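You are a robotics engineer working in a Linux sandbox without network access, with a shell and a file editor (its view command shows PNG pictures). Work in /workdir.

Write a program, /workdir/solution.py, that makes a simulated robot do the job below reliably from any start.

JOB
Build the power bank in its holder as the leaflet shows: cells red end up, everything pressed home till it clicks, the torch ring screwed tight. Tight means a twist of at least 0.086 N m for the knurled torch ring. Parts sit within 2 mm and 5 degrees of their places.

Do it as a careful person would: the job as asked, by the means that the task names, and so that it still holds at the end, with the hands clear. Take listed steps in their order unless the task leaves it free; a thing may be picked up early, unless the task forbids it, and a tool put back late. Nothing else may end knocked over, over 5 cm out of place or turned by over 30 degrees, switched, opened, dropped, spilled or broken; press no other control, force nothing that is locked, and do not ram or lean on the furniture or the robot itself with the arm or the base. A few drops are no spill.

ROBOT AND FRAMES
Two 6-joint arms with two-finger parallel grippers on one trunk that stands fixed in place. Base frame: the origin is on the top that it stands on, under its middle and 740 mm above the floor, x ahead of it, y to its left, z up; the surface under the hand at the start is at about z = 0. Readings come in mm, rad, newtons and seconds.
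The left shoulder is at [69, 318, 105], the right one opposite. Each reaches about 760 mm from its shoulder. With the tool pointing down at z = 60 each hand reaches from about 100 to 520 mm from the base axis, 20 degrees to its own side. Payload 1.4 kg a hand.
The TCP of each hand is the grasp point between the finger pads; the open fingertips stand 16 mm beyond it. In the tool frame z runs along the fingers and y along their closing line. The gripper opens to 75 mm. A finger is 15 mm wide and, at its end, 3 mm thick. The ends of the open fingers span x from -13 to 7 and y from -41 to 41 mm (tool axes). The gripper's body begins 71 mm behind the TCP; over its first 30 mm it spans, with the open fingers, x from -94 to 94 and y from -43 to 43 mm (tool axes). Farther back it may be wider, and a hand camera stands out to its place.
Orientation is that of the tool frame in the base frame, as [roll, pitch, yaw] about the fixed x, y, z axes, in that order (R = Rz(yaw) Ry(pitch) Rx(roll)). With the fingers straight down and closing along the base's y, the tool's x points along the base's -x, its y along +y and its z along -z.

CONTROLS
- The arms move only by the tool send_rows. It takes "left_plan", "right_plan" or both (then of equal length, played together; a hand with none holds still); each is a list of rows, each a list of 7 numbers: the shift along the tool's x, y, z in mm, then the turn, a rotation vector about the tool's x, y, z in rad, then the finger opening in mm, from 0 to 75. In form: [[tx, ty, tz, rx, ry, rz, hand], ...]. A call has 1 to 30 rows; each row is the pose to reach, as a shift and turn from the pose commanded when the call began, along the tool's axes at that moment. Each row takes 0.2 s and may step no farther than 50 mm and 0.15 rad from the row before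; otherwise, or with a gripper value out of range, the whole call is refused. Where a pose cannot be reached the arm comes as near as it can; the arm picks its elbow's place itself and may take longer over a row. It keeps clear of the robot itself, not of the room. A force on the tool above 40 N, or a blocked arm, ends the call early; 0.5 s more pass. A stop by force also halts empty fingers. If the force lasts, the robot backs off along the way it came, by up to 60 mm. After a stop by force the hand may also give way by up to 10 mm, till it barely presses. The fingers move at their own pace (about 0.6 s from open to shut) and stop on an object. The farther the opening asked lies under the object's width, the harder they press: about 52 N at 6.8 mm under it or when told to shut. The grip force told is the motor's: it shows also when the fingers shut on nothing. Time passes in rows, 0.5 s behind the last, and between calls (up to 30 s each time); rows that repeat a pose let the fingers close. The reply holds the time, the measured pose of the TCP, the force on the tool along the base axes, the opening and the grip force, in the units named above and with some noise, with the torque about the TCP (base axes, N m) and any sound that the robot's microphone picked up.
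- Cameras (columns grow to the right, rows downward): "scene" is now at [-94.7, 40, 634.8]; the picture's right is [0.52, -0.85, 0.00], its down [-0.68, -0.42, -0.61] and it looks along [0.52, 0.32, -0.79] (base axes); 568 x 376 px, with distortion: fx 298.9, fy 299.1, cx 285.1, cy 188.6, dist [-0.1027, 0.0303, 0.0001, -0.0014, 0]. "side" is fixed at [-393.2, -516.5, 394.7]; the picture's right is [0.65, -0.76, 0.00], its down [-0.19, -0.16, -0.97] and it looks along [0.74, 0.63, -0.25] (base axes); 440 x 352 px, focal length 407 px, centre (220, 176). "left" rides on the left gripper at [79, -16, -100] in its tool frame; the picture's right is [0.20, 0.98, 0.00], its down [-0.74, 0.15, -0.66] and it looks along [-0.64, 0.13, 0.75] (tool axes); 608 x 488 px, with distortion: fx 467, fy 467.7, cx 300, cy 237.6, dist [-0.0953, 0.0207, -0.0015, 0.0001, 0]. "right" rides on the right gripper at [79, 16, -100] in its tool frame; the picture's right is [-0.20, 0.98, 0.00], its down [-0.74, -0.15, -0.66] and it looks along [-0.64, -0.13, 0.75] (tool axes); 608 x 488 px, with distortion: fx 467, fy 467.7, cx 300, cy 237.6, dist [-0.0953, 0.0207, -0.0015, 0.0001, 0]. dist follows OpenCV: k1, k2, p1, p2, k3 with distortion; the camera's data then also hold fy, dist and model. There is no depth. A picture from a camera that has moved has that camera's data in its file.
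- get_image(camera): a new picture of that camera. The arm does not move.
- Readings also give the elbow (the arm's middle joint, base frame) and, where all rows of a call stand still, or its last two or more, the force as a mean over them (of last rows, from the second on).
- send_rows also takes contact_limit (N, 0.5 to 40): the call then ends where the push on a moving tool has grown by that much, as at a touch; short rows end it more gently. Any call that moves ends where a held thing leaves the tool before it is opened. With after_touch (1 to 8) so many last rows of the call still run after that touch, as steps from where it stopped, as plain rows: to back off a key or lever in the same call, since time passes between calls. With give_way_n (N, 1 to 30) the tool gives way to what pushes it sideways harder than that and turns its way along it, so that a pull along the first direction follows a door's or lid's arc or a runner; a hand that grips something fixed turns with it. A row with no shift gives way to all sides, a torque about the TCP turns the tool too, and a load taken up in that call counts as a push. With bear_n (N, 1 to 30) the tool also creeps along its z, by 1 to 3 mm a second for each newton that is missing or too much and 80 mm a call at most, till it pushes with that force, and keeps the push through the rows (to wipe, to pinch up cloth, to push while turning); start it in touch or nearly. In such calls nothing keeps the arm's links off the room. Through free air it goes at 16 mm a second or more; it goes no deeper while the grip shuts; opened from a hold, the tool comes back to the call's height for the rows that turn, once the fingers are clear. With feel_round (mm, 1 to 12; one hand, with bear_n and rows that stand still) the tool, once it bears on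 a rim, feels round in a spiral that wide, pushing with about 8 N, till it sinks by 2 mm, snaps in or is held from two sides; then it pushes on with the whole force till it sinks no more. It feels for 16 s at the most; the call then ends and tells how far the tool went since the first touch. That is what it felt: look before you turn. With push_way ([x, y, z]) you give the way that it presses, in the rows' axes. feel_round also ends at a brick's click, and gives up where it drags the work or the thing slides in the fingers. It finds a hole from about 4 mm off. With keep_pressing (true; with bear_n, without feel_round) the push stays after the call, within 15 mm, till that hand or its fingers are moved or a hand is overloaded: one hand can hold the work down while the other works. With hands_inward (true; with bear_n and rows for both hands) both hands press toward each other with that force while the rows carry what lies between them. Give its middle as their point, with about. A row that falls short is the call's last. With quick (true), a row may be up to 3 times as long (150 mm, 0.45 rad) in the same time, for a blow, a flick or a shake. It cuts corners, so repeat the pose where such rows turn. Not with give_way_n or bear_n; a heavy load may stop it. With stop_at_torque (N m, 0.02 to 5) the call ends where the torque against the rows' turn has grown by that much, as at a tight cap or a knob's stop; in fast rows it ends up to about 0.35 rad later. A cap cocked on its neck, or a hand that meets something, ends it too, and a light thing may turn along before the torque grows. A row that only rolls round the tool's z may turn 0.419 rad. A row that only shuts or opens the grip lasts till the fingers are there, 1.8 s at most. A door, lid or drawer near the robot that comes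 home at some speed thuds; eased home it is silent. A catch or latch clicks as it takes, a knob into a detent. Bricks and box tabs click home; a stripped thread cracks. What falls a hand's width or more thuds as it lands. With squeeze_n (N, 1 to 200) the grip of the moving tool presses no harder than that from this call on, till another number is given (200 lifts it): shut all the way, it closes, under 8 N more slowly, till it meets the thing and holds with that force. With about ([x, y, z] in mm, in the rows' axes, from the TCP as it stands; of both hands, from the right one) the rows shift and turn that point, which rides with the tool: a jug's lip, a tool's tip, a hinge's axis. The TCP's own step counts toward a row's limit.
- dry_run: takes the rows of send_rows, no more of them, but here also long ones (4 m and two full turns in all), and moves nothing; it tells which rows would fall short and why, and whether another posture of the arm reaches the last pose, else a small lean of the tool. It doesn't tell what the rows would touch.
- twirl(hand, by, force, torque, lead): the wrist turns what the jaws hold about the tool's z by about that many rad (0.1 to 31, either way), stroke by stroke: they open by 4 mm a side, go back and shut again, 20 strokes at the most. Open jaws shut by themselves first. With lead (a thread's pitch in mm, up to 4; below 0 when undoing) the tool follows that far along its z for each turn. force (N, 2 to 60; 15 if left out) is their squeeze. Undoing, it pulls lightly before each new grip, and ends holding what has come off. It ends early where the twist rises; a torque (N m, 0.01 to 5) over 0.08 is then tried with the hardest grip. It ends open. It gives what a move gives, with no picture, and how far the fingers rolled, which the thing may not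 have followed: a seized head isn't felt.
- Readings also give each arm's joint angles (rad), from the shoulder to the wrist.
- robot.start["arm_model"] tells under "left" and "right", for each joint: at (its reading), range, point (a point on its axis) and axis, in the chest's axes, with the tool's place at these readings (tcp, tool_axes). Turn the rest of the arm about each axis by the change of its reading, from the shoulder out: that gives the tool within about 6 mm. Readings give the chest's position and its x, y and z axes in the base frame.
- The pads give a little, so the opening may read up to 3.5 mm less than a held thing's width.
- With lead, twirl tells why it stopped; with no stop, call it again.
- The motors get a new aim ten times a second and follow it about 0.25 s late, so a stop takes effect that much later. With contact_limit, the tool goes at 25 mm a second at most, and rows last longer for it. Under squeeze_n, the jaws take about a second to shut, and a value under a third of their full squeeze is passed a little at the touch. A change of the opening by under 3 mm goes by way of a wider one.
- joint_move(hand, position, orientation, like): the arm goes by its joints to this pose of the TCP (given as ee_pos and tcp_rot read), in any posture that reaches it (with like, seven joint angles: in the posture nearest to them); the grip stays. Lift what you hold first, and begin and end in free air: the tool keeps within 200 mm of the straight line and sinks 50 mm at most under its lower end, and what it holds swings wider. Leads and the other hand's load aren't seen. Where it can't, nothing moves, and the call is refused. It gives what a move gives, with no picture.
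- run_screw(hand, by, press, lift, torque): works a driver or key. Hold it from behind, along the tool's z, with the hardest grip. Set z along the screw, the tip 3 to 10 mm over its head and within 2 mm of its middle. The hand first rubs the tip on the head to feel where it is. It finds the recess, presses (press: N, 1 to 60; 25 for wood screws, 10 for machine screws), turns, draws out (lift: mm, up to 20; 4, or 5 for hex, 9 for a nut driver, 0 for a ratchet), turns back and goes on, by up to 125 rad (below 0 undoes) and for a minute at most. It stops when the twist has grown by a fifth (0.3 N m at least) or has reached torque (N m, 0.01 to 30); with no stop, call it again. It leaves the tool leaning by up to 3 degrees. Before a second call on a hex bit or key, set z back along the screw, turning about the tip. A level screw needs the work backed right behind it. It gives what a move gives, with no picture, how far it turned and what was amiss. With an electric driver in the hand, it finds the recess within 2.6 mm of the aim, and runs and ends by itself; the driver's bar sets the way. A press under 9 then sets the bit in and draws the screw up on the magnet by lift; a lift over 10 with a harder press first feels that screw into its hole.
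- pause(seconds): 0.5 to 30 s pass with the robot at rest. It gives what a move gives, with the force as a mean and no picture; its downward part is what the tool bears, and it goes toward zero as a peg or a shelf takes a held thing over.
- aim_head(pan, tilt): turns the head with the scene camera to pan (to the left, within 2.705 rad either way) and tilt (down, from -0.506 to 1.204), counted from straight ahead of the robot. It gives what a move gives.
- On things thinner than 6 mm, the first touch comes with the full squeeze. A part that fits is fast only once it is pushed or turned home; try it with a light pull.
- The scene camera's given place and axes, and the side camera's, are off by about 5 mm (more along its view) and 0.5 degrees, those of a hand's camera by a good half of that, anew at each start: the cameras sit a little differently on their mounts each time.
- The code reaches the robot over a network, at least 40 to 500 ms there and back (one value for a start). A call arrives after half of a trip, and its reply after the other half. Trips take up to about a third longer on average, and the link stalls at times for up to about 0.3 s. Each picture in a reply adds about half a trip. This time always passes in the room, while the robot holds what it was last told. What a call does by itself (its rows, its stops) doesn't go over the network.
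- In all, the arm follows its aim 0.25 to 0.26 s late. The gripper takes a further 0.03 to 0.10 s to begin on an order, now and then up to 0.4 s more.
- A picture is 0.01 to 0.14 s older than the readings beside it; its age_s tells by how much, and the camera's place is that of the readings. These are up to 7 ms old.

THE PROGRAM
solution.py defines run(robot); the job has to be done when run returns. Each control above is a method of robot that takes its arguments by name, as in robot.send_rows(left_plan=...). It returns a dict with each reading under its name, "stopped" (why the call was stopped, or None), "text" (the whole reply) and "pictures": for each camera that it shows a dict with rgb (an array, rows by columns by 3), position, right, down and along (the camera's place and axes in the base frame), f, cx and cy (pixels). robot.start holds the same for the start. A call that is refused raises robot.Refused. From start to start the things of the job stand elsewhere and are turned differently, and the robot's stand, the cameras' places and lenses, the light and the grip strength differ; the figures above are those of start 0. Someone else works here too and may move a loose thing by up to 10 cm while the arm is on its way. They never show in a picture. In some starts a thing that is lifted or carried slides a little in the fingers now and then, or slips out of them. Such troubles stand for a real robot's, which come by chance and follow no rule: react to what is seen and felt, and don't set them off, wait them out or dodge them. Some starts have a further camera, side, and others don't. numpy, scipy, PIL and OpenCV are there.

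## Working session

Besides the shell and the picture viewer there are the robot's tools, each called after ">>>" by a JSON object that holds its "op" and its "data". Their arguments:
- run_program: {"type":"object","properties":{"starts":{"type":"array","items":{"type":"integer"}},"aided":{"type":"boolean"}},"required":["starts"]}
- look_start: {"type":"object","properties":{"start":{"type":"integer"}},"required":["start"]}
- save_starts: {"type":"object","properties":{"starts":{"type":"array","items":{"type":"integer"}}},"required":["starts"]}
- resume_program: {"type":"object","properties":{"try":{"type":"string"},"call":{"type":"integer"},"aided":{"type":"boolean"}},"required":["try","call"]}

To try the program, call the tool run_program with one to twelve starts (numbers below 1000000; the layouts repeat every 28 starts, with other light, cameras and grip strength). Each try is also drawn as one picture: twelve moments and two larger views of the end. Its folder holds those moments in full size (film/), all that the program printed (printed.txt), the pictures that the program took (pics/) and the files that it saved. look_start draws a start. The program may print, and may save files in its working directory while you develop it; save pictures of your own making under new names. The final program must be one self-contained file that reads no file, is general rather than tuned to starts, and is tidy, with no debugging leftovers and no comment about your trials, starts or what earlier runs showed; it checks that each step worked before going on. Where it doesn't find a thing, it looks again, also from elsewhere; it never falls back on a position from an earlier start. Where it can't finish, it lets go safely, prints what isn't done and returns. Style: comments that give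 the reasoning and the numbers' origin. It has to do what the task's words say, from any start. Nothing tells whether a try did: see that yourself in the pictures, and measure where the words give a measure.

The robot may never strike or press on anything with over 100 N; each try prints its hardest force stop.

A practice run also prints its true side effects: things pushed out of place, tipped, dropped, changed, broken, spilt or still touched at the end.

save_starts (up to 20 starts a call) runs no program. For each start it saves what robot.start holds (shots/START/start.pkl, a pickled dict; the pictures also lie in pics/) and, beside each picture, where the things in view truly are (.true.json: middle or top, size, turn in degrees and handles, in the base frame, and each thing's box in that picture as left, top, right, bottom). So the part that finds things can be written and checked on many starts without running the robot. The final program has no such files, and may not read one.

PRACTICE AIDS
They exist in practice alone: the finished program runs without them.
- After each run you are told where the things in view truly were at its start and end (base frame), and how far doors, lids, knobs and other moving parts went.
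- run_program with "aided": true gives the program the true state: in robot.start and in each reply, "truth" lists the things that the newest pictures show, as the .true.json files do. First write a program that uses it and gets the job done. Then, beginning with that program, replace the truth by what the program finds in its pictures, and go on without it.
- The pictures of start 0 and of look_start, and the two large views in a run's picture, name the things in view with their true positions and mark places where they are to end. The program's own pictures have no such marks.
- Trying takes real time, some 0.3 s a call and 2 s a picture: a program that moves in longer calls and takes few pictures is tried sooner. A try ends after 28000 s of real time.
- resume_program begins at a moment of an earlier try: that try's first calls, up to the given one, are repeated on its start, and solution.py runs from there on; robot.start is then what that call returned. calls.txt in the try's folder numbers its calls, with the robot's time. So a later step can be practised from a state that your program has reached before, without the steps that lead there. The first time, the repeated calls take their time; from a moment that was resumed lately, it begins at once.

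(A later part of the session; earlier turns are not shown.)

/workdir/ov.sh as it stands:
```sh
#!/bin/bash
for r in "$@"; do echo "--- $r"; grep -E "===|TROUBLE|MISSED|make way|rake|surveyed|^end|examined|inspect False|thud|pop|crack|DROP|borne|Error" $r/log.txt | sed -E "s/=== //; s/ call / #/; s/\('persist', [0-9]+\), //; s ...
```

>>> {"op": "run_program", "data": {"starts": [101,102,103,104,105,106,107,108,109,110,111,125]}}

```text
start 101: the program ran to its end; ended at 1272 s after 798 calls; force stops 0; side effects: none; picture: runs/048_start101/film.png
truly, at the start (base frame, mm): blue contact plate middle [350.0, 647.0, 13.0], turned -84.0 degrees; red contact plate middle [423.0, 652.0, 13.0], turned -88.0 degrees; grey cell spacer middle [114.0, 490.0, 5.0], turned 30.0 degrees; lithium cell middle [277.0, 344.0, 33.0], turned 142.0 degrees; lithium cell middle [235.0, 225.0, 37.0], turned -67.0 degrees; lithium cell middle [219.0, 188.0, 37.0], turned -20.0 degrees; lithium cell middle [203.0, 152.0, 37.0], turned 27.0 degrees; lithium cell middle [91.0, 122.0, 33.0], turned 54.0 degrees; lithium cell middle [408.0, 385.0, 33.0], turned -161.0 degrees; lithium cell middle [480.0, 379.0, 33.0], turned 56.0 degrees; lithium cell middle [320.0, 177.0, 37.0], turned 95.0 degrees; lithium cell middle [318.0, 137.0, 37.0], turned 142.0 degrees; lithium cell middle [316.0, 98.0, 37.0], turned -171.0 degrees; orange cell spacer middle [398.0, 222.0, 8.0], turned -74.0 degrees; power bank board middle [199.0, 683.0, 7.0], turned -86.0 degrees; blue metal sleeve middle [500.0, 130.0, 40.0], turned 82.0 degrees
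truly, at the end (base frame, mm): blue contact plate middle [315.0, 430.0, 12.0], turned -90.0 degrees; red contact plate middle [315.0, 430.0, 81.0], turned -90.0 degrees; torch reflector middle [315.0, 430.0, 103.0], turned -98.0 degrees; grey cell spacer middle [315.0, 430.0, 18.0], turned 90.0 degrees; lithium cell middle [326.0, 472.0, 45.0], turned -139.0 degrees; lithium cell middle [326.0, 430.0, 45.0], turned 47.0 degrees; lithium cell middle [325.0, 388.0, 45.0], turned 91.0 degrees; lithium cell middle [305.0, 472.0, 45.0], turned 164.0 degrees; lithium cell middle [304.0, 388.0, 45.0], turned -150.0 degrees; lithium cell middle [326.0, 451.0, 45.0], turned -25.0 degrees; lithium cell middle [304.0, 409.0, 45.0], turned -121.0 degrees; lithium cell middle [325.0, 409.0, 45.0], turned -165.0 degrees; lithium cell middle [305.0, 451.0, 45.0], turned -126.0 degrees; lithium cell middle [305.0, 430.0, 45.0], turned -42.0 degrees; orange cell spacer middle [315.0, 430.0, 78.0], turned 90.0 degrees; power bank board middle [315.0, 430.0, 90.0], turned -91.0 degrees
Trying again, as the cover is not where it was.
Trying again, as the arm was stopped: stopped in row 7 (left hand): the held thing left the tool; the commanded pose is now the measured one.
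Trying again, as the arm was stopped: stopped in row 8 (left hand): the held thing left the tool; the commanded pose is now the measured one.
The power bank is built and the torch ring is tight.

start 102: the program ran to its end; ended at 341 s after 203 calls; force stops 0; side effects: none; picture: runs/048_start102/film.png
truly, at the start (base frame, mm): blue contact plate middle [307.0, 226.0, 13.0], turned -122.0 degrees; red contact plate middle [369.0, 185.0, 13.0], turned -126.0 degrees; torch reflector middle [163.0, -415.0, 5.0], turned -138.0 degrees; grey cell spacer middle [208.0, -37.0, 5.0], turned -16.0 degrees; lithium cell middle [278.0, -201.0, 37.0], turned -91.0 degrees; lithium cell middle [277.0, -241.0, 37.0], turned -44.0 degrees; lithium cell middle [277.0, -281.0, 37.0], turned 3.0 degrees; lithium cell middle [276.0, -321.0, 37.0], turned 50.0 degrees; lithium cell middle [212.0, -359.0, 33.0], turned -1.0 degrees; lithium cell middle [545.0, -155.0, 33.0], turned 12.0 degrees; lithium cell middle [389.0, -211.0, 37.0], turned 29.0 degrees; lithium cell middle [374.0, -248.0, 37.0], turned 76.0 degrees; lithium cell middle [359.0, -286.0, 37.0], turned 123.0 degrees; lithium cell middle [344.0, -323.0, 37.0], turned 170.0 degrees; orange cell spacer middle [133.0, -184.0, 8.0], turned 79.0 degrees; power bank board middle [430.0, 143.0, 16.0], turned -122.0 degrees
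truly, at the end (base frame, mm): blue contact plate middle [314.0, -68.0, 16.0], turned 90.0 degrees; red contact plate middle [369.0, 185.0, 13.0], turned -126.0 degrees; torch reflector middle [163.0, -415.0, 5.0], turned -138.0 degrees; grey cell spacer middle [208.0, -37.0, 5.0], turned -16.0 degrees; lithium cell middle [278.0, -201.0, 37.0], turned -91.0 degrees; lithium cell middle [277.0, -241.0, 37.0], turned -44.0 degrees; lithium cell middle [277.0, -281.0, 37.0], turned 3.0 degrees; lithium cell middle [276.0, -321.0, 37.0], turned 50.0 degrees; lithium cell middle [212.0, -359.0, 33.0], turned -1.0 degrees; lithium cell middle [545.0, -155.0, 33.0], turned 12.0 degrees; lithium cell middle [389.0, -211.0, 37.0], turned 29.0 degrees; lithium cell middle [374.0, -248.0, 37.0], turned 76.0 degrees; lithium cell middle [359.0, -286.0, 37.0], turned 123.0 degrees; lithium cell middle [344.0, -323.0, 37.0], turned 170.0 degrees; orange cell spacer middle [133.0, -184.0, 8.0], turned 79.0 degrees; power bank board middle [430.0, 143.0, 16.0], turned -122.0 degrees
Trying again, as a pose is out of reach.
Trying again, as a pose is out of reach.
Trying again, as a pose is out of reach.
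Trying again, as a pose is out of reach.
Stopped, as a pose is out of reach. Not done: blue contact plate, grey cell spacer, cell, cell, cell, cell, cell, cell, cell, cell, cell, cell, orange cell spacer, red contact plate, board, sleeve, cover, reflector, torch ring

start 103: the program ran to its end; ended at 1320 s after 802 calls; force stops 0; side effects: none; picture: runs/048_start103/film.png
truly, at the start (base frame, mm): blue contact plate middle [361.0, 530.0, 13.0], turned -88.0 degrees; red contact plate middle [435.0, 530.0, 13.0], turned -92.0 degrees; torch reflector middle [207.0, 309.0, 5.0], turned -50.0 degrees; grey cell spacer middle [103.0, 483.0, 5.0], turned -25.0 degrees; lithium cell middle [242.0, 165.0, 37.0], turned -78.0 degrees; lithium cell middle [250.0, 125.0, 37.0], turned -31.0 degrees; lithium cell middle [259.0, 86.0, 37.0], turned 16.0 degrees; lithium cell middle [267.0, 47.0, 37.0], turned 63.0 degrees; lithium cell middle [391.0, 5.0, 33.0], turned -158.0 degrees; lithium cell middle [393.0, 260.0, 33.0], turned -56.0 degrees; lithium cell middle [412.0, 94.0, 33.0], turned 146.0 degrees; lithium cell middle [330.0, 115.0, 37.0], turned 98.0 degrees; lithium cell middle [330.0, 75.0, 37.0], turned 145.0 degrees; lithium cell middle [330.0, 35.0, 37.0], turned -168.0 degrees; orange cell spacer middle [138.0, 76.0, 8.0], turned 75.0 degrees; power bank board middle [260.0, 602.0, 7.0], turned 14.0 degrees
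truly, at the end (base frame, mm): blue contact plate middle [315.0, 330.0, 12.0], turned -90.0 degrees; red contact plate middle [315.0, 330.0, 81.0], turned -91.0 degrees; torch reflector middle [315.0, 330.0, 103.0], turned -41.0 degrees; grey cell spacer middle [315.0, 330.0, 18.0], turned -90.0 degrees; lithium cell middle [326.0, 351.0, 45.0], turned 63.0 degrees; lithium cell middle [325.0, 330.0, 45.0], turned 116.0 degrees; lithium cell middle [325.0, 288.0, 45.0], turned 168.0 degrees; lithium cell middle [305.0, 351.0, 45.0], turned 161.0 degrees; lithium cell middle [326.0, 372.0, 45.0], turned -5.0 degrees; lithium cell middle [304.0, 309.0, 45.0], turned 160.0 degrees; lithium cell middle [325.0, 309.0, 45.0], turned -78.0 degrees; lithium cell middle [305.0, 372.0, 45.0], turned -161.0 degrees; lithium cell middle [304.0, 330.0, 45.0], turned -139.0 degrees; orange cell spacer middle [315.0, 330.0, 78.0], turned -90.0 degrees; power bank board middle [315.0, 330.0, 90.0], turned 89.0 degrees; blue metal sleeve middle [315.0, 330.0, 53.0], turned -90.0 degrees
Trying again, as the arm was stopped: stopped in row 7 (left hand): the held thing left the tool; the commanded pose is now the measured one.
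Trying again, as the arm was stopped: stopped in row 7 (left hand): the held thing left the tool; the commanded pose is now the measured one.
The power bank is built and the torch ring is tight.

start 104: the program ran to its end; ended at 1488 s after 896 calls; force stops 0; side effects: none; picture: runs/048_start104/film.png
truly, at the start (base frame, mm): blue contact plate middle [347.0, 116.0, 13.0], turned -74.0 degrees; red contact plate middle [419.0, 135.0, 13.0], turned -78.0 degrees; torch reflector middle [442.0, -296.0, 5.0], turned 102.0 degrees; grey cell spacer middle [179.0, 179.0, 5.0], turned 123.0 degrees; lithium cell middle [252.0, -216.0, 37.0], turned -121.0 degrees; lithium cell middle [231.0, -250.0, 37.0], turned -74.0 degrees; lithium cell middle [210.0, -284.0, 37.0], turned -27.0 degrees; lithium cell middle [189.0, -318.0, 37.0], turned 20.0 degrees; lithium cell middle [311.0, -421.0, 33.0], turned -59.0 degrees; lithium cell middle [374.0, -231.0, 37.0], turned -2.0 degrees; lithium cell middle [516.0, -148.0, 33.0], turned 119.0 degrees; lithium cell middle [365.0, -310.0, 37.0], turned 92.0 degrees; lithium cell middle [360.0, -350.0, 37.0], turned 139.0 degrees; lithium cell middle [356.0, -390.0, 37.0], turned -174.0 degrees; orange cell spacer middle [177.0, 29.0, 8.0], turned 126.0 degrees; power bank board middle [512.0, 117.0, 10.0], turned -165.0 degrees
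truly, at the end (base frame, mm): blue contact plate middle [315.0, -71.0, 12.0], turned -90.0 degrees; red contact plate middle [315.0, -70.0, 81.0], turned -90.0 degrees; torch reflector middle [315.0, -70.0, 103.0], turned 129.0 degrees; grey cell spacer middle [315.0, -70.0, 18.0], turned 90.0 degrees; lithium cell middle [326.0, -28.0, 45.0], turned -56.0 degrees; lithium cell middle [325.0, -70.0, 45.0], turned -1.0 degrees; lithium cell middle [325.0, -91.0, 45.0], turned 56.0 degrees; lithium cell middle [305.0, -49.0, 45.0], turned 147.0 degrees; lithium cell middle [304.0, -91.0, 45.0], turned 56.0 degrees; lithium cell middle [325.0, -49.0, 45.0], turned 74.0 degrees; lithium cell middle [304.0, -112.0, 45.0], turned -170.0 degrees; lithium cell middle [325.0, -112.0, 45.0], turned -177.0 degrees; lithium cell middle [305.0, -28.0, 45.0], turned -122.0 degrees; lithium cell middle [305.0, -70.0, 45.0], turned -68.0 degrees; orange cell spacer middle [315.0, -70.0, 78.0], turned 90.0 degrees; power bank board middle [315.0, -70.0, 90.0], turned -90.0 degrees
Trying again, as the arm was stopped: stopped in row 15 (left hand): the held thing left the tool; the commanded pose is now the measured one.
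The power bank is built and the torch ring is tight.

start 105: the program ran to its end; ended at 1617 s after 891 calls; force stops 0; side effects: none; picture: runs/048_start105/film.png
truly, at the start (base frame, mm): blue contact plate middle [319.0, 662.0, 13.0], turned -71.0 degrees; red contact plate middle [390.0, 683.0, 13.0], turned -75.0 degrees; torch reflector middle [524.0, 418.0, 5.0], turned 8.0 degrees; grey cell spacer middle [201.0, 466.0, 5.0], turned 100.0 degrees; lithium cell middle [257.0, 317.0, 37.0], turned -120.0 degrees; lithium cell middle [237.0, 282.0, 37.0], turned -73.0 degrees; lithium cell middle [217.0, 248.0, 37.0], turned -26.0 degrees; lithium cell middle [197.0, 213.0, 37.0], turned 21.0 degrees; lithium cell middle [334.0, 72.0, 33.0], turned 150.0 degrees; lithium cell middle [408.0, 413.0, 33.0], turned -105.0 degrees; lithium cell middle [510.0, 171.0, 33.0], turned -12.0 degrees; lithium cell middle [317.0, 222.0, 37.0], turned 98.0 degrees; lithium cell middle [317.0, 182.0, 37.0], turned 145.0 degrees; lithium cell middle [461.0, 176.0, 33.0], turned -54.0 degrees; orange cell spacer middle [393.0, 309.0, 8.0], turned -74.0 degrees; power bank board middle [536.0, 517.0, 7.0], turned 91.0 degrees
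truly, at the end (base frame, mm): blue contact plate middle [315.0, 430.0, 12.0], turned -91.0 degrees; red contact plate middle [315.0, 430.0, 81.0], turned -91.0 degrees; torch reflector middle [315.0, 430.0, 103.0], turned 80.0 degrees; grey cell spacer middle [315.0, 430.0, 18.0], turned 90.0 degrees; lithium cell middle [326.0, 472.0, 45.0], turned -37.0 degrees; lithium cell middle [325.0, 430.0, 45.0], turned 5.0 degrees; lithium cell middle [325.0, 409.0, 45.0], turned 96.0 degrees; lithium cell middle [305.0, 451.0, 45.0], turned 141.0 degrees; lithium cell middle [304.0, 430.0, 45.0], turned -21.0 degrees; lithium cell middle [326.0, 451.0, 45.0], turned 40.0 degrees; lithium cell middle [325.0, 388.0, 45.0], turned -168.0 degrees; lithium cell middle [305.0, 472.0, 45.0], turned -102.0 degrees; lithium cell middle [304.0, 409.0, 45.0], turned -53.0 degrees; orange cell spacer middle [315.0, 430.0, 78.0], turned 89.0 degrees; power bank board middle [315.0, 430.0, 90.0], turned 89.0 degrees; blue metal sleeve middle [315.0, 430.0, 53.0], turned 90.0 degrees
Trying again, as the arm was stopped: stopped in row 7 (left hand): the held thing left the tool; the commanded pose is now the measured one.
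Trying again, as the reflector is not where it was.
The power bank is built and the torch ring is tight.

start 106: the program ran to its end; ended at 1208 s after 760 calls; force stops 0; side effects: none; picture: runs/048_start106/film.png
truly, at the start (base frame, mm): blue contact plate middle [365.0, 592.0, 13.0], turned -88.0 degrees; red contact plate middle [439.0, 592.0, 13.0], turned -92.0 degrees; torch reflector middle [158.0, 234.0, 5.0], turned 6.0 degrees; grey cell spacer middle [217.0, 493.0, 5.0], turned 43.0 degrees; lithium cell middle [265.0, 351.0, 33.0], turned -96.0 degrees; lithium cell middle [252.0, 265.0, 37.0], turned -47.0 degrees; lithium cell middle [249.0, 225.0, 37.0], turned 0.0 degrees; lithium cell middle [246.0, 185.0, 37.0], turned 47.0 degrees; lithium cell middle [271.0, 85.0, 33.0], turned -158.0 degrees; lithium cell middle [534.0, 400.0, 33.0], turned -117.0 degrees; lithium cell middle [366.0, 311.0, 33.0], turned -137.0 degrees; lithium cell middle [315.0, 218.0, 37.0], turned 94.0 degrees; lithium cell middle [312.0, 178.0, 37.0], turned 141.0 degrees; lithium cell middle [309.0, 138.0, 37.0], turned -172.0 degrees; orange cell spacer middle [438.0, 252.0, 8.0], turned 98.0 degrees; power bank board middle [121.0, 641.0, 7.0], turned 35.0 degrees
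truly, at the end (base frame, mm): blue contact plate middle [315.0, 430.0, 12.0], turned -90.0 degrees; red contact plate middle [315.0, 430.0, 81.0], turned -90.0 degrees; torch reflector middle [315.0, 430.0, 103.0], turned -83.0 degrees; lithium cell middle [326.0, 472.0, 45.0], turned -22.0 degrees; lithium cell middle [325.0, 430.0, 45.0], turned 52.0 degrees; lithium cell middle [325.0, 388.0, 45.0], turned 96.0 degrees; lithium cell middle [305.0, 472.0, 45.0], turned 167.0 degrees; lithium cell middle [304.0, 409.0, 45.0], turned -24.0 degrees; lithium cell middle [304.0, 388.0, 45.0], turned -38.0 degrees; lithium cell middle [326.0, 451.0, 45.0], turned -50.0 degrees; lithium cell middle [325.0, 409.0, 45.0], turned -174.0 degrees; lithium cell middle [305.0, 451.0, 45.0], turned -119.0 degrees; lithium cell middle [304.0, 430.0, 45.0], turned -50.0 degrees; orange cell spacer middle [315.0, 430.0, 78.0], turned -90.0 degrees; power bank board middle [315.0, 430.0, 90.0], turned 90.0 degrees; blue metal sleeve middle [315.0, 430.0, 53.0], turned 90.0 degrees
The power bank is built and the torch ring is tight.

start 107: the program ran to its end; ended at 1883 s after 1077 calls; force stops 0; side effects: none; picture: runs/048_start107/film.png
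truly, at the start (base frame, mm): blue contact plate middle [318.0, 231.0, 13.0], turned -85.0 degrees; red contact plate middle [392.0, 234.0, 13.0], turned -89.0 degrees; torch reflector middle [582.0, -287.0, 5.0], turned -154.0 degrees; grey cell spacer middle [212.0, 244.0, 5.0], turned -61.0 degrees; lithium cell middle [192.0, 7.0, 37.0], turned -122.0 degrees; lithium cell middle [171.0, -27.0, 37.0], turned -75.0 degrees; lithium cell middle [150.0, -61.0, 37.0], turned -28.0 degrees; lithium cell middle [129.0, -95.0, 37.0], turned 19.0 degrees; lithium cell middle [251.0, -206.0, 33.0], turned 41.0 degrees; lithium cell middle [472.0, -5.0, 33.0], turned -17.0 degrees; lithium cell middle [500.0, -160.0, 33.0], turned -80.0 degrees; lithium cell middle [347.0, -147.0, 37.0], turned 98.0 degrees; lithium cell middle [347.0, -187.0, 37.0], turned 145.0 degrees; lithium cell middle [426.0, -273.0, 33.0], turned -133.0 degrees; orange cell spacer middle [222.0, 114.0, 8.0], turned 104.0 degrees; power bank board middle [474.0, 294.0, 12.0], turned -34.0 degrees
truly, at the end (base frame, mm): blue contact plate middle [315.0, 30.0, 12.0], turned -90.0 degrees; red contact plate middle [315.0, 30.0, 81.0], turned 89.0 degrees; torch reflector middle [315.0, 30.0, 103.0], turned -67.0 degrees; grey cell spacer middle [315.0, 30.0, 18.0], turned -90.0 degrees; lithium cell middle [326.0, 51.0, 45.0], turned 24.0 degrees; lithium cell middle [304.0, 30.0, 45.0], turned 104.0 degrees; lithium cell middle [326.0, 72.0, 45.0], turned 36.0 degrees; lithium cell middle [305.0, 72.0, 45.0], turned 159.0 degrees; lithium cell middle [305.0, 51.0, 45.0], turned -147.0 degrees; lithium cell middle [304.0, 9.0, 45.0], turned -48.0 degrees; orange cell spacer middle [315.0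, 30.0, 78.0], turned 89.0 degrees; power bank board middle [315.0, 30.0, 90.0], turned -90.0 degrees; blue metal sleeve middle [315.0, 30.0, 53.0], turned -90.0 degrees; power bank top middle [315.0, 30.0, 98.0], turned 89.0 degrees; knurled torch ring middle [315.0, 30.0, 105.0], turned -11.0 degrees
Trying again, as the arm was stopped: stopped in row 8 (left hand): the held thing left the tool; the commanded pose is now the measured one.
Trying again, as the fingers missed the red contact plate.
Trying again, as the fingers missed the red contact plate.
Trying again, as the torch ring does not go in.
The power bank is built and the torch ring is tight.

start 108: the program ran to its end; ended at 1703 s after 872 calls; force stops 0; side effects: none; picture: runs/048_start108/film.png
truly, at the start (base frame, mm): blue contact plate middle [370.0, 596.0, 13.0], turned -90.0 degrees; red contact plate middle [444.0, 594.0, 13.0], turned -94.0 degrees; torch reflector middle [167.0, 348.0, 5.0], turned -124.0 degrees; grey cell spacer middle [154.0, 518.0, 5.0], turned 5.0 degrees; lithium cell middle [244.0, 415.0, 37.0], turned -86.0 degrees; lithium cell middle [246.0, 375.0, 37.0], turned -39.0 degrees; lithium cell middle [249.0, 335.0, 37.0], turned 8.0 degrees; lithium cell middle [251.0, 295.0, 37.0], turned 55.0 degrees; lithium cell middle [126.0, 207.0, 33.0], turned 120.0 degrees; lithium cell middle [449.0, 442.0, 33.0], turned -141.0 degrees; lithium cell middle [537.0, 240.0, 33.0], turned 28.0 degrees; lithium cell middle [324.0, 203.0, 37.0], turned 101.0 degrees; lithium cell middle [326.0, 163.0, 37.0], turned 148.0 degrees; lithium cell middle [328.0, 123.0, 37.0], turned -165.0 degrees; orange cell spacer middle [415.0, 310.0, 8.0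], turned -78.0 degrees; power bank board middle [190.0, 532.0, 15.0], turned -45.0 degrees
truly, at the end (base frame, mm): blue contact plate middle [315.0, 431.0, 12.0], turned -90.0 degrees; red contact plate middle [315.0, 430.0, 81.0], turned -90.0 degrees; torch reflector middle [315.0, 430.0, 103.0], turned 91.0 degrees; grey cell spacer middle [315.0, 430.0, 18.0], turned 90.0 degrees; lithium cell middle [326.0, 472.0, 45.0], turned -28.0 degrees; lithium cell middle [326.0, 451.0, 45.0], turned 43.0 degrees; lithium cell middle [326.0, 430.0, 45.0], turned 88.0 degrees; lithium cell middle [325.0, 409.0, 45.0], turned 147.0 degrees; lithium cell middle [304.0, 409.0, 45.0], turned -125.0 degrees; lithium cell middle [305.0, 472.0, 45.0], turned -72.0 degrees; lithium cell middle [304.0, 388.0, 45.0], turned 124.0 degrees; lithium cell middle [325.0, 388.0, 45.0], turned -164.0 degrees; lithium cell middle [305.0, 451.0, 45.0], turned -155.0 degrees; lithium cell middle [305.0, 430.0, 45.0], turned -117.0 degrees; orange cell spacer middle [315.0, 430.0, 78.0], turned 90.0 degrees; power bank board middle [315.0, 430.0, 90.0], turned -90.0 degrees
Trying again, as the orange cell spacer does not sit in its place.
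The power bank is built and the torch ring is tight.

start 109: the program ran to its end; ended at 2021 s after 1070 calls; force stops 0; side effects: none; picture: runs/048_start109/film.png
truly, at the start (base frame, mm): blue contact plate middle [365.0, 686.0, 13.0], turned -98.0 degrees; red contact plate middle [437.0, 673.0, 13.0], turned -102.0 degrees; torch reflector middle [489.0, 325.0, 5.0], turned -125.0 degrees; grey cell spacer middle [207.0, 594.0, 5.0], turned -169.0 degrees; lithium cell middle [386.0, 326.0, 33.0], turned 130.0 degrees; lithium cell middle [206.0, 252.0, 37.0], turned -59.0 degrees; lithium cell middle [195.0, 213.0, 37.0], turned -12.0 degrees; lithium cell middle [184.0, 175.0, 37.0], turned 35.0 degrees; lithium cell middle [172.0, 62.0, 33.0], turned 135.0 degrees; lithium cell middle [476.0, 505.0, 33.0], turned 58.0 degrees; lithium cell middle [362.0, 208.0, 37.0], turned 35.0 degrees; lithium cell middle [351.0, 170.0, 37.0], turned 82.0 degrees; lithium cell middle [340.0, 131.0, 37.0], turned 129.0 degrees; lithium cell middle [329.0, 93.0, 37.0], turned 176.0 degrees; orange cell spacer middle [493.0, 220.0, 8.0], turned 180.0 degrees; power bank board middle [414.0, 420.0, 7.0], turned -87.0 degrees
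truly, at the end (base frame, mm): torch reflector middle [315.0, 430.0, 103.0], turned -53.0 degrees; grey cell spacer middle [315.0, 430.0, 18.0], turned -90.0 degrees; lithium cell middle [326.0, 472.0, 45.0], turned -144.0 degrees; lithium cell middle [326.0, 451.0, 45.0], turned 51.0 degrees; lithium cell middle [325.0, 409.0, 45.0], turned 97.0 degrees; lithium cell middle [305.0, 472.0, 45.0], turned 171.0 degrees; lithium cell middle [304.0, 409.0, 45.0], turned -70.0 degrees; lithium cell middle [304.0, 388.0, 45.0], turned 121.0 degrees; lithium cell middle [325.0, 430.0, 45.0], turned 143.0 degrees; lithium cell middle [325.0, 388.0, 45.0], turned -164.0 degrees; lithium cell middle [305.0, 451.0, 45.0], turned -124.0 degrees; lithium cell middle [304.0, 430.0, 45.0], turned -101.0 degrees; orange cell spacer middle [315.0, 430.0, 78.0], turned -91.0 degrees; power bank board middle [315.0, 430.0, 90.0], turned -91.0 degrees; blue metal sleeve middle [315.0, 430.0, 53.0], turned -90.0 degrees; power bank top middle [315.0, 430.0, 98.0], turned 90.0 degrees
Trying again, as the red contact plate does not go in.
Trying again, as the sleeve does not go in.
Trying again, as the cover is not where it was.
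The power bank is built and the torch ring is tight.

start 110: the program ran to its end; ended at 1483 s after 858 calls; force stops 0; side effects: none; picture: runs/048_start110/film.png
truly, at the start (base frame, mm): blue contact plate middle [313.0, 668.0, 13.0], turned -58.0 degrees; red contact plate middle [377.0, 705.0, 13.0], turned -62.0 degrees; torch reflector middle [589.0, 233.0, 5.0], turned -20.0 degrees; grey cell spacer middle [106.0, 644.0, 5.0], turned -1.0 degrees; lithium cell middle [198.0, 375.0, 37.0], turned -89.0 degrees; lithium cell middle [199.0, 335.0, 37.0], turned -42.0 degrees; lithium cell middle [200.0, 295.0, 37.0], turned 5.0 degrees; lithium cell middle [201.0, 255.0, 37.0], turned 52.0 degrees; lithium cell middle [134.0, 208.0, 33.0], turned 62.0 degrees; lithium cell middle [417.0, 356.0, 33.0], turned -92.0 degrees; lithium cell middle [285.0, 268.0, 37.0], turned 40.0 degrees; lithium cell middle [278.0, 229.0, 37.0], turned 87.0 degrees; lithium cell middle [271.0, 189.0, 37.0], turned 134.0 degrees; lithium cell middle [288.0, 132.0, 33.0], turned -144.0 degrees; orange cell spacer middle [406.0, 242.0, 8.0], turned 156.0 degrees; power bank board middle [471.0, 738.0, 13.0], turned -80.0 degrees
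truly, at the end (base frame, mm): blue contact plate middle [265.0, 480.0, 12.0], turned -90.0 degrees; red contact plate middle [265.0, 480.0, 81.0], turned 90.0 degrees; torch reflector middle [265.0, 479.0, 103.0], turned 50.0 degrees; grey cell spacer middle [265.0, 480.0, 18.0], turned 90.0 degrees; lithium cell middle [276.0, 522.0, 45.0], turned -29.0 degrees; lithium cell middle [276.0, 501.0, 45.0], turned 48.0 degrees; lithium cell middle [275.0, 480.0, 45.0], turned 65.0 degrees; lithium cell middle [275.0, 438.0, 45.0], turned 158.0 degrees; lithium cell middle [254.0, 438.0, 45.0], turned 171.0 degrees; lithium cell middle [275.0, 459.0, 45.0], turned 63.0 degrees; lithium cell middle [255.0, 522.0, 45.0], turned 136.0 degrees; lithium cell middle [255.0, 501.0, 45.0], turned -166.0 degrees; lithium cell middle [254.0, 480.0, 45.0], turned -110.0 degrees; lithium cell middle [254.0, 459.0, 45.0], turned -18.0 degrees; orange cell spacer middle [265.0, 480.0, 78.0], turned -90.0 degrees; power bank board middle [265.0, 480.0, 90.0], turned -90.0 degrees
Trying again, as the board is not where it was.
Trying again, as the fingers missed the cover.
Trying again, as the fingers missed the reflector.
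The power bank is built and the torch ring is tight.

start 111: the program ran to its end; ended at 1367 s after 982 calls; force stops 0; side effects: none; picture: runs/048_start111/film.png
truly, at the start (base frame, mm): blue contact plate middle [384.0, 51.0, 13.0], turned -87.0 degrees; red contact plate middle [458.0, 53.0, 13.0], turned -91.0 degrees; torch reflector middle [119.0, -386.0, 5.0], turned 69.0 degrees; grey cell spacer middle [169.0, -123.0, 5.0], turned 35.0 degrees; lithium cell middle [244.0, -222.0, 37.0], turned -91.0 degrees; lithium cell middle [243.0, -262.0, 37.0], turned -44.0 degrees; lithium cell middle [243.0, -302.0, 37.0], turned 3.0 degrees; lithium cell middle [242.0, -342.0, 37.0], turned 50.0 degrees; lithium cell middle [168.0, -468.0, 33.0], turned 31.0 degrees; lithium cell middle [339.0, -210.0, 33.0], turned -23.0 degrees; lithium cell middle [325.0, -297.0, 37.0], turned 56.0 degrees; lithium cell middle [329.0, -337.0, 37.0], turned 103.0 degrees; lithium cell middle [333.0, -377.0, 37.0], turned 150.0 degrees; lithium cell middle [336.0, -417.0, 37.0], turned -163.0 degrees; orange cell spacer middle [431.0, -383.0, 8.0], turned -96.0 degrees; power bank board middle [193.0, 91.0, 7.0], turned 162.0 degrees
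truly, at the end (base frame, mm): blue contact plate middle [315.0, -120.0, 12.0], turned -90.0 degrees; red contact plate middle [315.0, -120.0, 81.0], turned -90.0 degrees; torch reflector middle [315.0, -120.0, 103.0], turned -87.0 degrees; grey cell spacer middle [315.0, -120.0, 18.0], turned 90.0 degrees; lithium cell middle [326.0, -78.0, 45.0], turned -39.0 degrees; lithium cell middle [326.0, -99.0, 45.0], turned 49.0 degrees; lithium cell middle [325.0, -141.0, 45.0], turned 93.0 degrees; lithium cell middle [305.0, -78.0, 45.0], turned 152.0 degrees; lithium cell middle [304.0, -162.0, 45.0], turned 177.0 degrees; lithium cell middle [325.0, -162.0, 45.0], turned -132.0 degrees; lithium cell middle [325.0, -120.0, 45.0], turned 145.0 degrees; lithium cell middle [305.0, -99.0, 45.0], turned -174.0 degrees; lithium cell middle [304.0, -120.0, 45.0], turned -120.0 degrees; lithium cell middle [304.0, -141.0, 45.0], turned -51.0 degrees; orange cell spacer middle [315.0, -120.0, 78.0], turned -90.0 degrees; power bank board middle [315.0, -120.0, 90.0], turned -90.0 degrees
Trying again, as the grey cell spacer is not where it was.
The power bank is built and the torch ring is tight.

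start 125: the program ran to its end; ended at 1540 s after 2756 calls; force stops 0; side effects: none; picture: runs/048_start125/film.png
truly, at the start (base frame, mm): blue contact plate middle [317.0, 662.0, 13.0], turned -98.0 degrees; red contact plate middle [390.0, 649.0, 13.0], turned -102.0 degrees; grey cell spacer middle [171.0, 622.0, 5.0], turned -135.0 degrees; lithium cell middle [278.0, 345.0, 33.0], turned -162.0 degrees; lithium cell middle [232.0, 225.0, 37.0], turned -48.0 degrees; lithium cell middle [228.0, 185.0, 37.0], turned -1.0 degrees; lithium cell middle [224.0, 145.0, 37.0], turned 46.0 degrees; lithium cell middle [421.0, 82.0, 33.0], turned 54.0 degrees; lithium cell middle [395.0, 490.0, 33.0], turned 36.0 degrees; lithium cell middle [412.0, 338.0, 33.0], turned 97.0 degrees; lithium cell middle [315.0, 213.0, 37.0], turned 107.0 degrees; lithium cell middle [321.0, 173.0, 37.0], turned 154.0 degrees; lithium cell middle [327.0, 133.0, 37.0], turned -159.0 degrees; orange cell spacer middle [416.0, 185.0, 8.0], turned 124.0 degrees; power bank board middle [166.0, 401.0, 7.0], turned -33.0 degrees; blue metal sleeve middle [582.0, 126.0, 40.0], turned -153.0 degrees
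truly, at the end (base frame, mm): torch reflector middle [139.0, 318.0, 5.0], turned -35.0 degrees; grey cell spacer middle [315.0, 430.0, 18.0], turned -90.0 degrees; lithium cell middle [326.0, 472.0, 45.0], turned -83.0 degrees; lithium cell middle [325.0, 388.0, 45.0], turned 51.0 degrees; lithium cell middle [304.0, 451.0, 45.0], turned 94.0 degrees; lithium cell middle [304.0, 409.0, 45.0], turned 179.0 degrees; lithium cell middle [305.0, 388.0, 45.0], turned -80.0 degrees; lithium cell middle [325.0, 430.0, 45.0], turned 7.0 degrees; lithium cell middle [325.0, 451.0, 45.0], turned -120.0 degrees; lithium cell middle [325.0, 409.0, 45.0], turned -173.0 degrees; lithium cell middle [305.0, 472.0, 45.0], turned -60.0 degrees; lithium cell middle [304.0, 430.0, 45.0], turned -32.0 degrees; orange cell spacer middle [315.0, 430.0, 78.0], turned -90.0 degrees; power bank board middle [315.0, 430.0, 90.0], turned 90.0 degrees; blue metal sleeve middle [315.0, 430.0, 53.0], turned 90.0 degrees; power bank top middle [315.0, 430.0, 98.0], turned -90.0 degrees
Trying again, as the arm was stopped: left hand out of reach, approached as far as the arm can.
Trying again, as the reflector cannot be gripped where it lies.
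Trying again, as the reflector cannot be gripped where it lies.
Trying again, as the arm was stopped: left hand out of reach, approached as far as the arm can.
Trying again, as the arm was stopped: stopped in row 7 (left hand): the held thing left the tool; the commanded pose is now the measured one.
Trying again, as the reflector cannot be gripped where it lies.
Trying again, as the reflector cannot be gripped where it lies.
Trying again, as the reflector cannot be gripped where it lies.
Trying again, as the reflector cannot be gripped where it lies.
Stopped, as the reflector cannot be gripped where it lies. Not done: reflector, torch ring
```

```bash
cd /workdir; ./ov.sh runs/048* | sed 's/\[[^]]*\]//g; s/ t [0-9]* #[0-9]*//g' | cut -c1-420; awk '/===/{p=1} p' runs/048_start102/log.txt | grep -v "lined" | cut -c1-190
```

```text
--- runs/048_start101
 surveyed |blue|grey|cell|cell|cell|cell|cell|cell|cell|cell|cell|cell|orange|2x MISSED|red|board|sleeve|cover|TROUBLE the cover is not where it was | inspect False  moved  things 5|TROUBLE row 7 left hand: the held thing left the tool|TROUBLE row 8 left hand: the held thing left the tool|reflector|torch ring| borne   30.8|end 798 calls 2016 s, cpu 106|
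--- runs/048_start102
 surveyed |blue|5xTROUBLE a pose is out of reach |end 203 calls 484 s, cpu 52|
--- runs/048_start103
 surveyed |blue|grey|cell|cell|cell|cell|cell|cell|cell|TROUBLE row 7 left hand: the held thing left the tool| examined cell 1.0   |cell|cell|cell|orange|red|board|sleeve| make way sleeve|TROUBLE row 7 left hand: the held thing left the tool| inspect False  moved  things 6| surveyed | inspect False  moved  things 6| surveyed | make way sleeve|cover|reflector| MISSED|torch ring| borne   31.1|end 802 calls 2084 s, cpu 
--- runs/048_start104
 surveyed |blue|grey|cell|cell|cell|cell|cell|cell|cell|cell|cell|cell|orange|red| # 486 send_rows {stopped: stopped in row 15 left hand: the held thing left the tool|TROUBLE row 15 left hand: the held thing left the tool| inspect False  moved  things 8| surveyed | MISSED|board| make way board|sleeve| inspect False  moved  things 6|cover| MISSED|reflector|torch ring|6x MISSED| borne   31.2|end 896 calls 2459 s, cpu 1
--- runs/048_start105
 surveyed |blue|grey|cell|cell|cell|cell|cell|TROUBLE row 7 left hand: the held thing left the tool| examined cell 1.0   |cell|cell|cell|cell|cell|orange|red|board|sleeve|8x MISSED|cover| MISSED|reflector|TROUBLE the reflector is not where it was | inspect False  moved  things 4| MISSED|torch ring| MISSED| borne   31.1| borne   30.8|end 891 calls 2703 s, cpu 116|
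--- runs/048_start106
 surveyed |blue|grey| # 141 send_rows {heard: pop}|cell|cell|cell|cell|cell|cell|cell|cell|cell|cell|orange|red|board|sleeve| make way sleeve|cover|reflector|torch ring| MISSED| borne   31.0|end 760 calls 1949 s, cpu 116|
--- runs/048_start107
 surveyed |blue|grey|cell|cell|cell|cell|cell|cell|cell|cell|cell|cell|orange|red|TROUBLE row 8 left hand: the held thing left the tool| inspect False  moved  things 8|TROUBLE the fingers missed the red | make way red|TROUBLE the fingers missed the red | rake red  | inspect False  moved  things 8|board|sleeve|7x MISSED|cover|reflector|torch ring|16x MISSED|TROUBLE the torch ring does not go in | borne   31.0|end 1077
--- runs/048_start108
 surveyed |blue|grey| make way grey| MISSED|cell|cell|cell|cell|cell|cell|cell|cell|cell|cell|orange|TROUBLE the orange does not sit in its place | surveyed | MISSED|red|board|sleeve|cover| make way cover|reflector|torch ring|3x MISSED| borne   31.4|end 872 calls 2787 s, cpu 147|
--- runs/048_start109
 surveyed |blue|grey|cell|cell|cell|cell|cell|cell|cell|cell|cell|cell|orange|red|16x MISSED|TROUBLE the red does not go in |board|sleeve|16x MISSED|TROUBLE the sleeve does not go in |cover|TROUBLE the cover is not where it was | inspect False  moved  things 5|reflector|torch ring| MISSED| borne   30.5| borne   31.6|end 1070 calls 3397 s, cpu 115|
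--- runs/048_start110
 surveyed |blue|grey|cell|cell|cell|cell|cell|cell|cell|cell|cell|cell|orange|red|board| make way board| rake board  | inspect False  moved  things 7| make way board| rake board  | inspect False  moved  things 7| make way board| rake board  | inspect False  moved  things 7| make way board|TROUBLE the board is not where it was | make way board|sleeve|cover|TROUBLE the fingers missed the cover |reflector| make way refl
--- runs/048_start111
 surveyed |blue|grey|TROUBLE the grey is not where it was | inspect False  moved  things 20| MISSED|cell|cell|cell|cell|cell|cell|cell|cell|cell|cell|orange|red|board|sleeve|cover|reflector| make way reflector|torch ring| borne   30.7| borne   31.4|end 982 calls 2203 s, cpu 131|
--- runs/048_start125
 surveyed | make way reflector|TROUBLE the arm was stopped: left hand out of reach, approached as far as the arm can | make way reflector|TROUBLE the reflector cannot be gripped where it lies | make way reflector|TROUBLE the arm was stopped: left hand out of reach, approached as far as the arm can   |cell|cell|orange| MISSED|red|board|sleeve| make way sleeve|cover| MISSED|reflector| make way reflector|TROUBLE the ref
=== blue contact plate t 197.0 call 119
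 inspect True [307.09 228.59  12.24  -0.18   0.14  57.81] moved [ 0.3  -1.28 -0.25] things 22
 grip 3.7 left [  1.48   0.    -1.22   0.   -10.     0.  ] 60.0 q [-14.06  -1.33  37.05 -41.33   7.74  67.42]
 close 1.0 175 [ 0.56 -0.42 -0.81  0.17 -0.31  0.06]
 at [-0.12  0.49 -0.36 -0.43  0.05  0.08]
 held 0.99 162 [-0.29 -0.03  0.15  0.23 -0.02  0.11] 42.3
 held 0.98 159 [-0.2  -0.1   0.24  0.22  0.15  0.06] 42.3
 fix 0.94 44 [ 5.08 -2.28  0.66 -0.28 -0.18  0.4 ] sd [0.39 0.04 0.13]
 tilted 1.2880943289770028 -2.4914792788713065
 held 0.96 157 [ 0.11 -0.02 -0.11 -0.04 -0.03  0.01] 42.3
 fix 0.98 40 [-0.23  1.76 -0.77 -0.09  0.1  -0.22] sd [0.75 0.03 0.13]
 entered [-0.47  0.35  1.75 -0.58  0.25 -0.01]
 fix 0.97 111 [ 0.06 -0.02  0.57  0.05  0.04 -0.02] sd [0.12 0.09 0.2 ]
 measure blue contact plate 0.99 [-4.19  0.15  3.55  0.25  4.21  0.06] []
  drag [-0.29 -6.04 -0.  ] [-0.29 -6.04 -0.  ]
  drag [-0.29 -6.04 -0.  ] [ 0.31 -5.58  0.  ]
  drag [-0.29 -6.04 -0.  ] [-0.01 -4.99  0.  ]
TROUBLE a pose is out of reach [('persist', 2371), ('put_in', 2290), ('settle', 2256), ('draw', 2193), ('straight', 890), ('joints', 800)]
 fix 0.97 111 [ 0.06  0.42  0.27  0.07  0.01 -0.04] sd [0.11 0.09 0.2 ]
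 measure blue contact plate 0.99 [-3.41 -0.14  3.75  0.12  4.3   0.16] []
 fix 0.97 111 [ 0.82  0.57  0.06  0.11 -0.18 -0.03] sd [0.11 0.08 0.2 ]
 measure blue contact plate 0.98 [-3.31 -0.1   3.62  0.27  4.26  0.17] []
  drag [-0.05 -5.16 -0.  ] [-0.05 -5.16 -0.  ]
  drag [-0.05 -5.16 -0.  ] [-0.85 -5.14  0.  ]
  drag [-0.05 -5.16 -0.  ] [-0.68 -4.92  0.  ]
TROUBLE a pose is out of reach [('persist', 2371), ('put_in', 2290), ('settle', 2256), ('draw', 2193), ('straight', 890), ('joints', 800)]
 fix 0.96 110 [-0.34 -0.05  0.21  0.08  0.1   0.05] sd [0.11 0.08 0.2 ]
 measure blue contact plate 0.96 [-3.07 -0.05  3.6   0.28  4.24  0.18] []
 fix 0.96 109 [0.   0.04 0.41 0.05 0.03 0.02] sd [0.11 0.09 0.2 ]
 measure blue contact plate 0.97 [-3.09 -0.04  3.62  0.18  4.36  0.23] []
  drag [-0.05 -4.94 -0.  ] [-0.05 -4.94 -0.  ]
  drag [-0.05 -4.94 -0.  ] [-0.77 -4.29  0.  ]
  drag [-0.05 -4.94 -0.  ] [-0.3  -4.21  0.  ]
TROUBLE a pose is out of reach [('persist', 2371), ('put_in', 2290), ('settle', 2256), ('draw', 2193), ('straight', 890), ('joints', 800)]
 fix 0.97 111 [ 0.02 -1.19  0.24  0.04  0.12  0.15] sd [0.11 0.08 0.19]
 measure blue contact plate 0.99 [-2.75  0.04  3.27  0.37  4.25  0.2 ] []
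 fix 0.96 110 [-0.32 -0.24  0.34 -0.05  0.03 -0.06] sd [0.11 0.08 0.19]
 measure blue contact plate 0.98 [-2.59  0.14  2.98  0.39  4.14  0.19] []
  drag [-0.34 -4.45 -0.  ] [-0.34 -4.45 -0.  ]
  drag [-0.34 -4.45 -0.  ] [-0.29 -3.71  0.  ]
  drag [-0.34 -4.45 -0.  ] [-0.1  -4.01  0.  ]
TROUBLE a pose is out of reach [('persist', 2371), ('put_in', 2290), ('settle', 2256), ('draw', 2193), ('straight', 890), ('joints', 800)]
 fix 0.96 110 [-0.29  0.05  0.31  0.08  0.07  0.03] sd [0.11 0.08 0.19]
 measure blue contact plate 0.99 [-2.33  0.15  2.9   0.48  4.17  0.21] []
 fix 0.95 108 [ 0.2   0.5  -0.21  0.08 -0.09 -0.05] sd [0.11 0.08 0.19]
 measure blue contact plate 0.99 [-2.36  0.13  3.02  0.41  4.2   0.19] []
  drag [-0.33 -4.21 -0.  ] [-0.33 -4.21 -0.  ]
  drag [-0.33 -4.21 -0.  ] [-1.2  -3.81  0.  ]
  drag [-0.33 -4.21 -0.  ] [-0.61 -3.06  0.  ]
TROUBLE a pose is out of reach [('persist', 2371), ('put_in', 2290), ('settle', 2256), ('draw', 2193), ('straight', 890), ('joints', 800)]
end 203 calls 484 s, cpu 52
```

```bash
cd /workdir; awk '/surveyed/{p=1} /=== blue/{p=0} /=== refl/{p=1} p' runs/048_start125/log.txt | grep -v "lined\|dry_run" | cut -c1-330 | head -40
```

```text
 surveyed [1, 1, 1, 1, 1, 1, 1, 2, 11, 0, 1, 1]
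blue(318,664,16;82) oran(418,179,0;124) red (394,648,14;78) boar(166,404,-1;147) slee(587,120,-1;27) grey(171,624,3;45) cove(497,449,1;6) rack(313,207,-3;99) rack(232,182,-6;85) cell(399,488,2;0) cell(317,210,1;-0) cell(229,179,6;-0) cell(420,76,6;0) cell(329,130,1;0) cell(415,337,4;0) cell(321,169,2;-0) cell(281,346,3;0) cell(2
 inspect True [139.58 314.51  -1.52  -0.56   0.34  -0.01] moved [2.29 1.94 0.12] things 22
 make way reflector
 inspect True [140.25 315.67  -1.02  -0.14  -0.1   -0.  ] moved [0.67 1.16 0.51] things 22
 grip 13.0 left [ -1.96 -20.5    5.48   0.    30.     0.  ] 75.0 q [ 46.17   0.84  52.19 -28.36 -12.58  22.76]
 close 0.76 61 [-0.86  1.44  2.4   0.14  0.2  -0.01]
   # 125 send_rows {'left hand out of reach, approached as far as the arm can': "row 4 (row 4: the arm would meet the robot's body; short by 6.0 mm and 0.0 rad)"}
TROUBLE the arm was stopped: left hand out of reach, approached as far as the arm can [('persist', 2371), ('clear_base', 2061), ('make_way', 1953), ('shift_aside', 1907), ('take', 1895), ('pick', 1773), ('look_closely', 1763), ('feel_table', 1814), ('touch_down', 1048), ('straight', 892), ('follow', 875), ('send', 834)]
 inspect True [138.69 314.72  -1.57  -0.44   0.48   0.01] moved [-1.56 -0.95 -0.55] things 22
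 make way reflector
 inspect True [138.65 314.21  -1.79  -0.53   0.46  -0.  ] moved [-0.04 -0.51 -0.22] things 22
TROUBLE the reflector cannot be gripped where it lies [('persist', 2371), ('clear_base', 2061), ('make_way', 1961)]
 inspect True [138.97 314.75  -1.49  -0.34   0.31  -0.  ] moved [0.32 0.53 0.3 ] things 22
 make way reflector
 inspect True [139.15 314.04  -1.54  -0.62   0.35  -0.  ] moved [ 0.18 -0.71 -0.04] things 22
TROUBLE the reflector cannot be gripped where it lies [('persist', 2371), ('clear_base', 2061), ('make_way', 1961)]
 inspect True [139.48 314.32  -1.62  -0.52   0.42   0.  ] moved [ 0.33  0.28 -0.08] things 22
 make way reflector
 inspect True [139.99 315.24  -0.89  -0.21  -0.01   0.  ] moved [0.51 0.92 0.72] things 22
 grip 19.1 left [ -1.96 -20.5    5.48   0.    30.     0.  ] 75.0 q [ 45.96   0.89  52.19 -28.29 -12.56  22.72]
 close 0.81 65 [-0.6   1.2   1.7   0.07 -0.05 -0.  ]
   # 824 send_rows {'left hand out of reach, approached as far as the arm can': "row 4 (row 4: the arm would meet the robot's body; short by 4.0 mm and 0.0 rad)"}
TROUBLE the arm was stopped: left hand out of reach, approached as far as the arm can [('persist', 2371), ('clear_base', 2061), ('make_way', 1953), ('shift_aside', 1907), ('take', 1895), ('pick', 1773), ('look_closely', 1763), ('feel_table', 1814), ('touch_down', 1048), ('straight', 892), ('follow', 875), ('send', 834)]
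=== reflector t 1234.9 call 1391
 inspect True [140.04 316.28  -2.22  -0.51   0.22   0.01] moved [-1.55  1.79  0.37] things 4
 make way reflector
 inspect True [139.28 316.04  -2.31  -0.4    0.4    0.  ] moved [-0.76 -0.24 -0.09] things 4
TROUBLE the reflector cannot be gripped where it lies [('persist', 2371), ('put_in', 2276), ('fetch', 1999), ('make_way', 1961)]
 inspect True [139.54 316.13  -2.27  -0.5    0.31   0.  ] moved [0.26 0.09 0.04] things 4
 make way reflector
 inspect True [138.44 315.78  -1.7   -0.58   0.36  -0.  ] moved [-1.1  -0.35  0.56] things 4
TROUBLE the reflector cannot be gripped where it lies [('persist', 2371), ('put_in', 2276), ('fetch', 1999), ('make_way', 1961)]
 inspect True [139.18 315.83  -1.86  -0.64   0.27  -0.  ] moved [ 0.74  0.05 -0.15] things 4
 make way reflector
 inspect True [139.67 315.67  -2.32  -0.51   0.34   0.01] moved [ 0.5  -0.17 -0.46] things 4
TROUBLE the reflector cannot be gripped where it lies [('persist', 2371), ('put_in', 2276), ('fetch', 1999), ('make_way', 1961)]
 inspect True [139.54 315.78  -1.87  -0.48   0.4    0.01] moved [-0.13  0.11  0.45] things 4
 make way reflector
 inspect True [139.96 315.5   -2.29  -0.53   0.48   0.01] moved [ 0.42 -0.27 -0.43] things 4
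```

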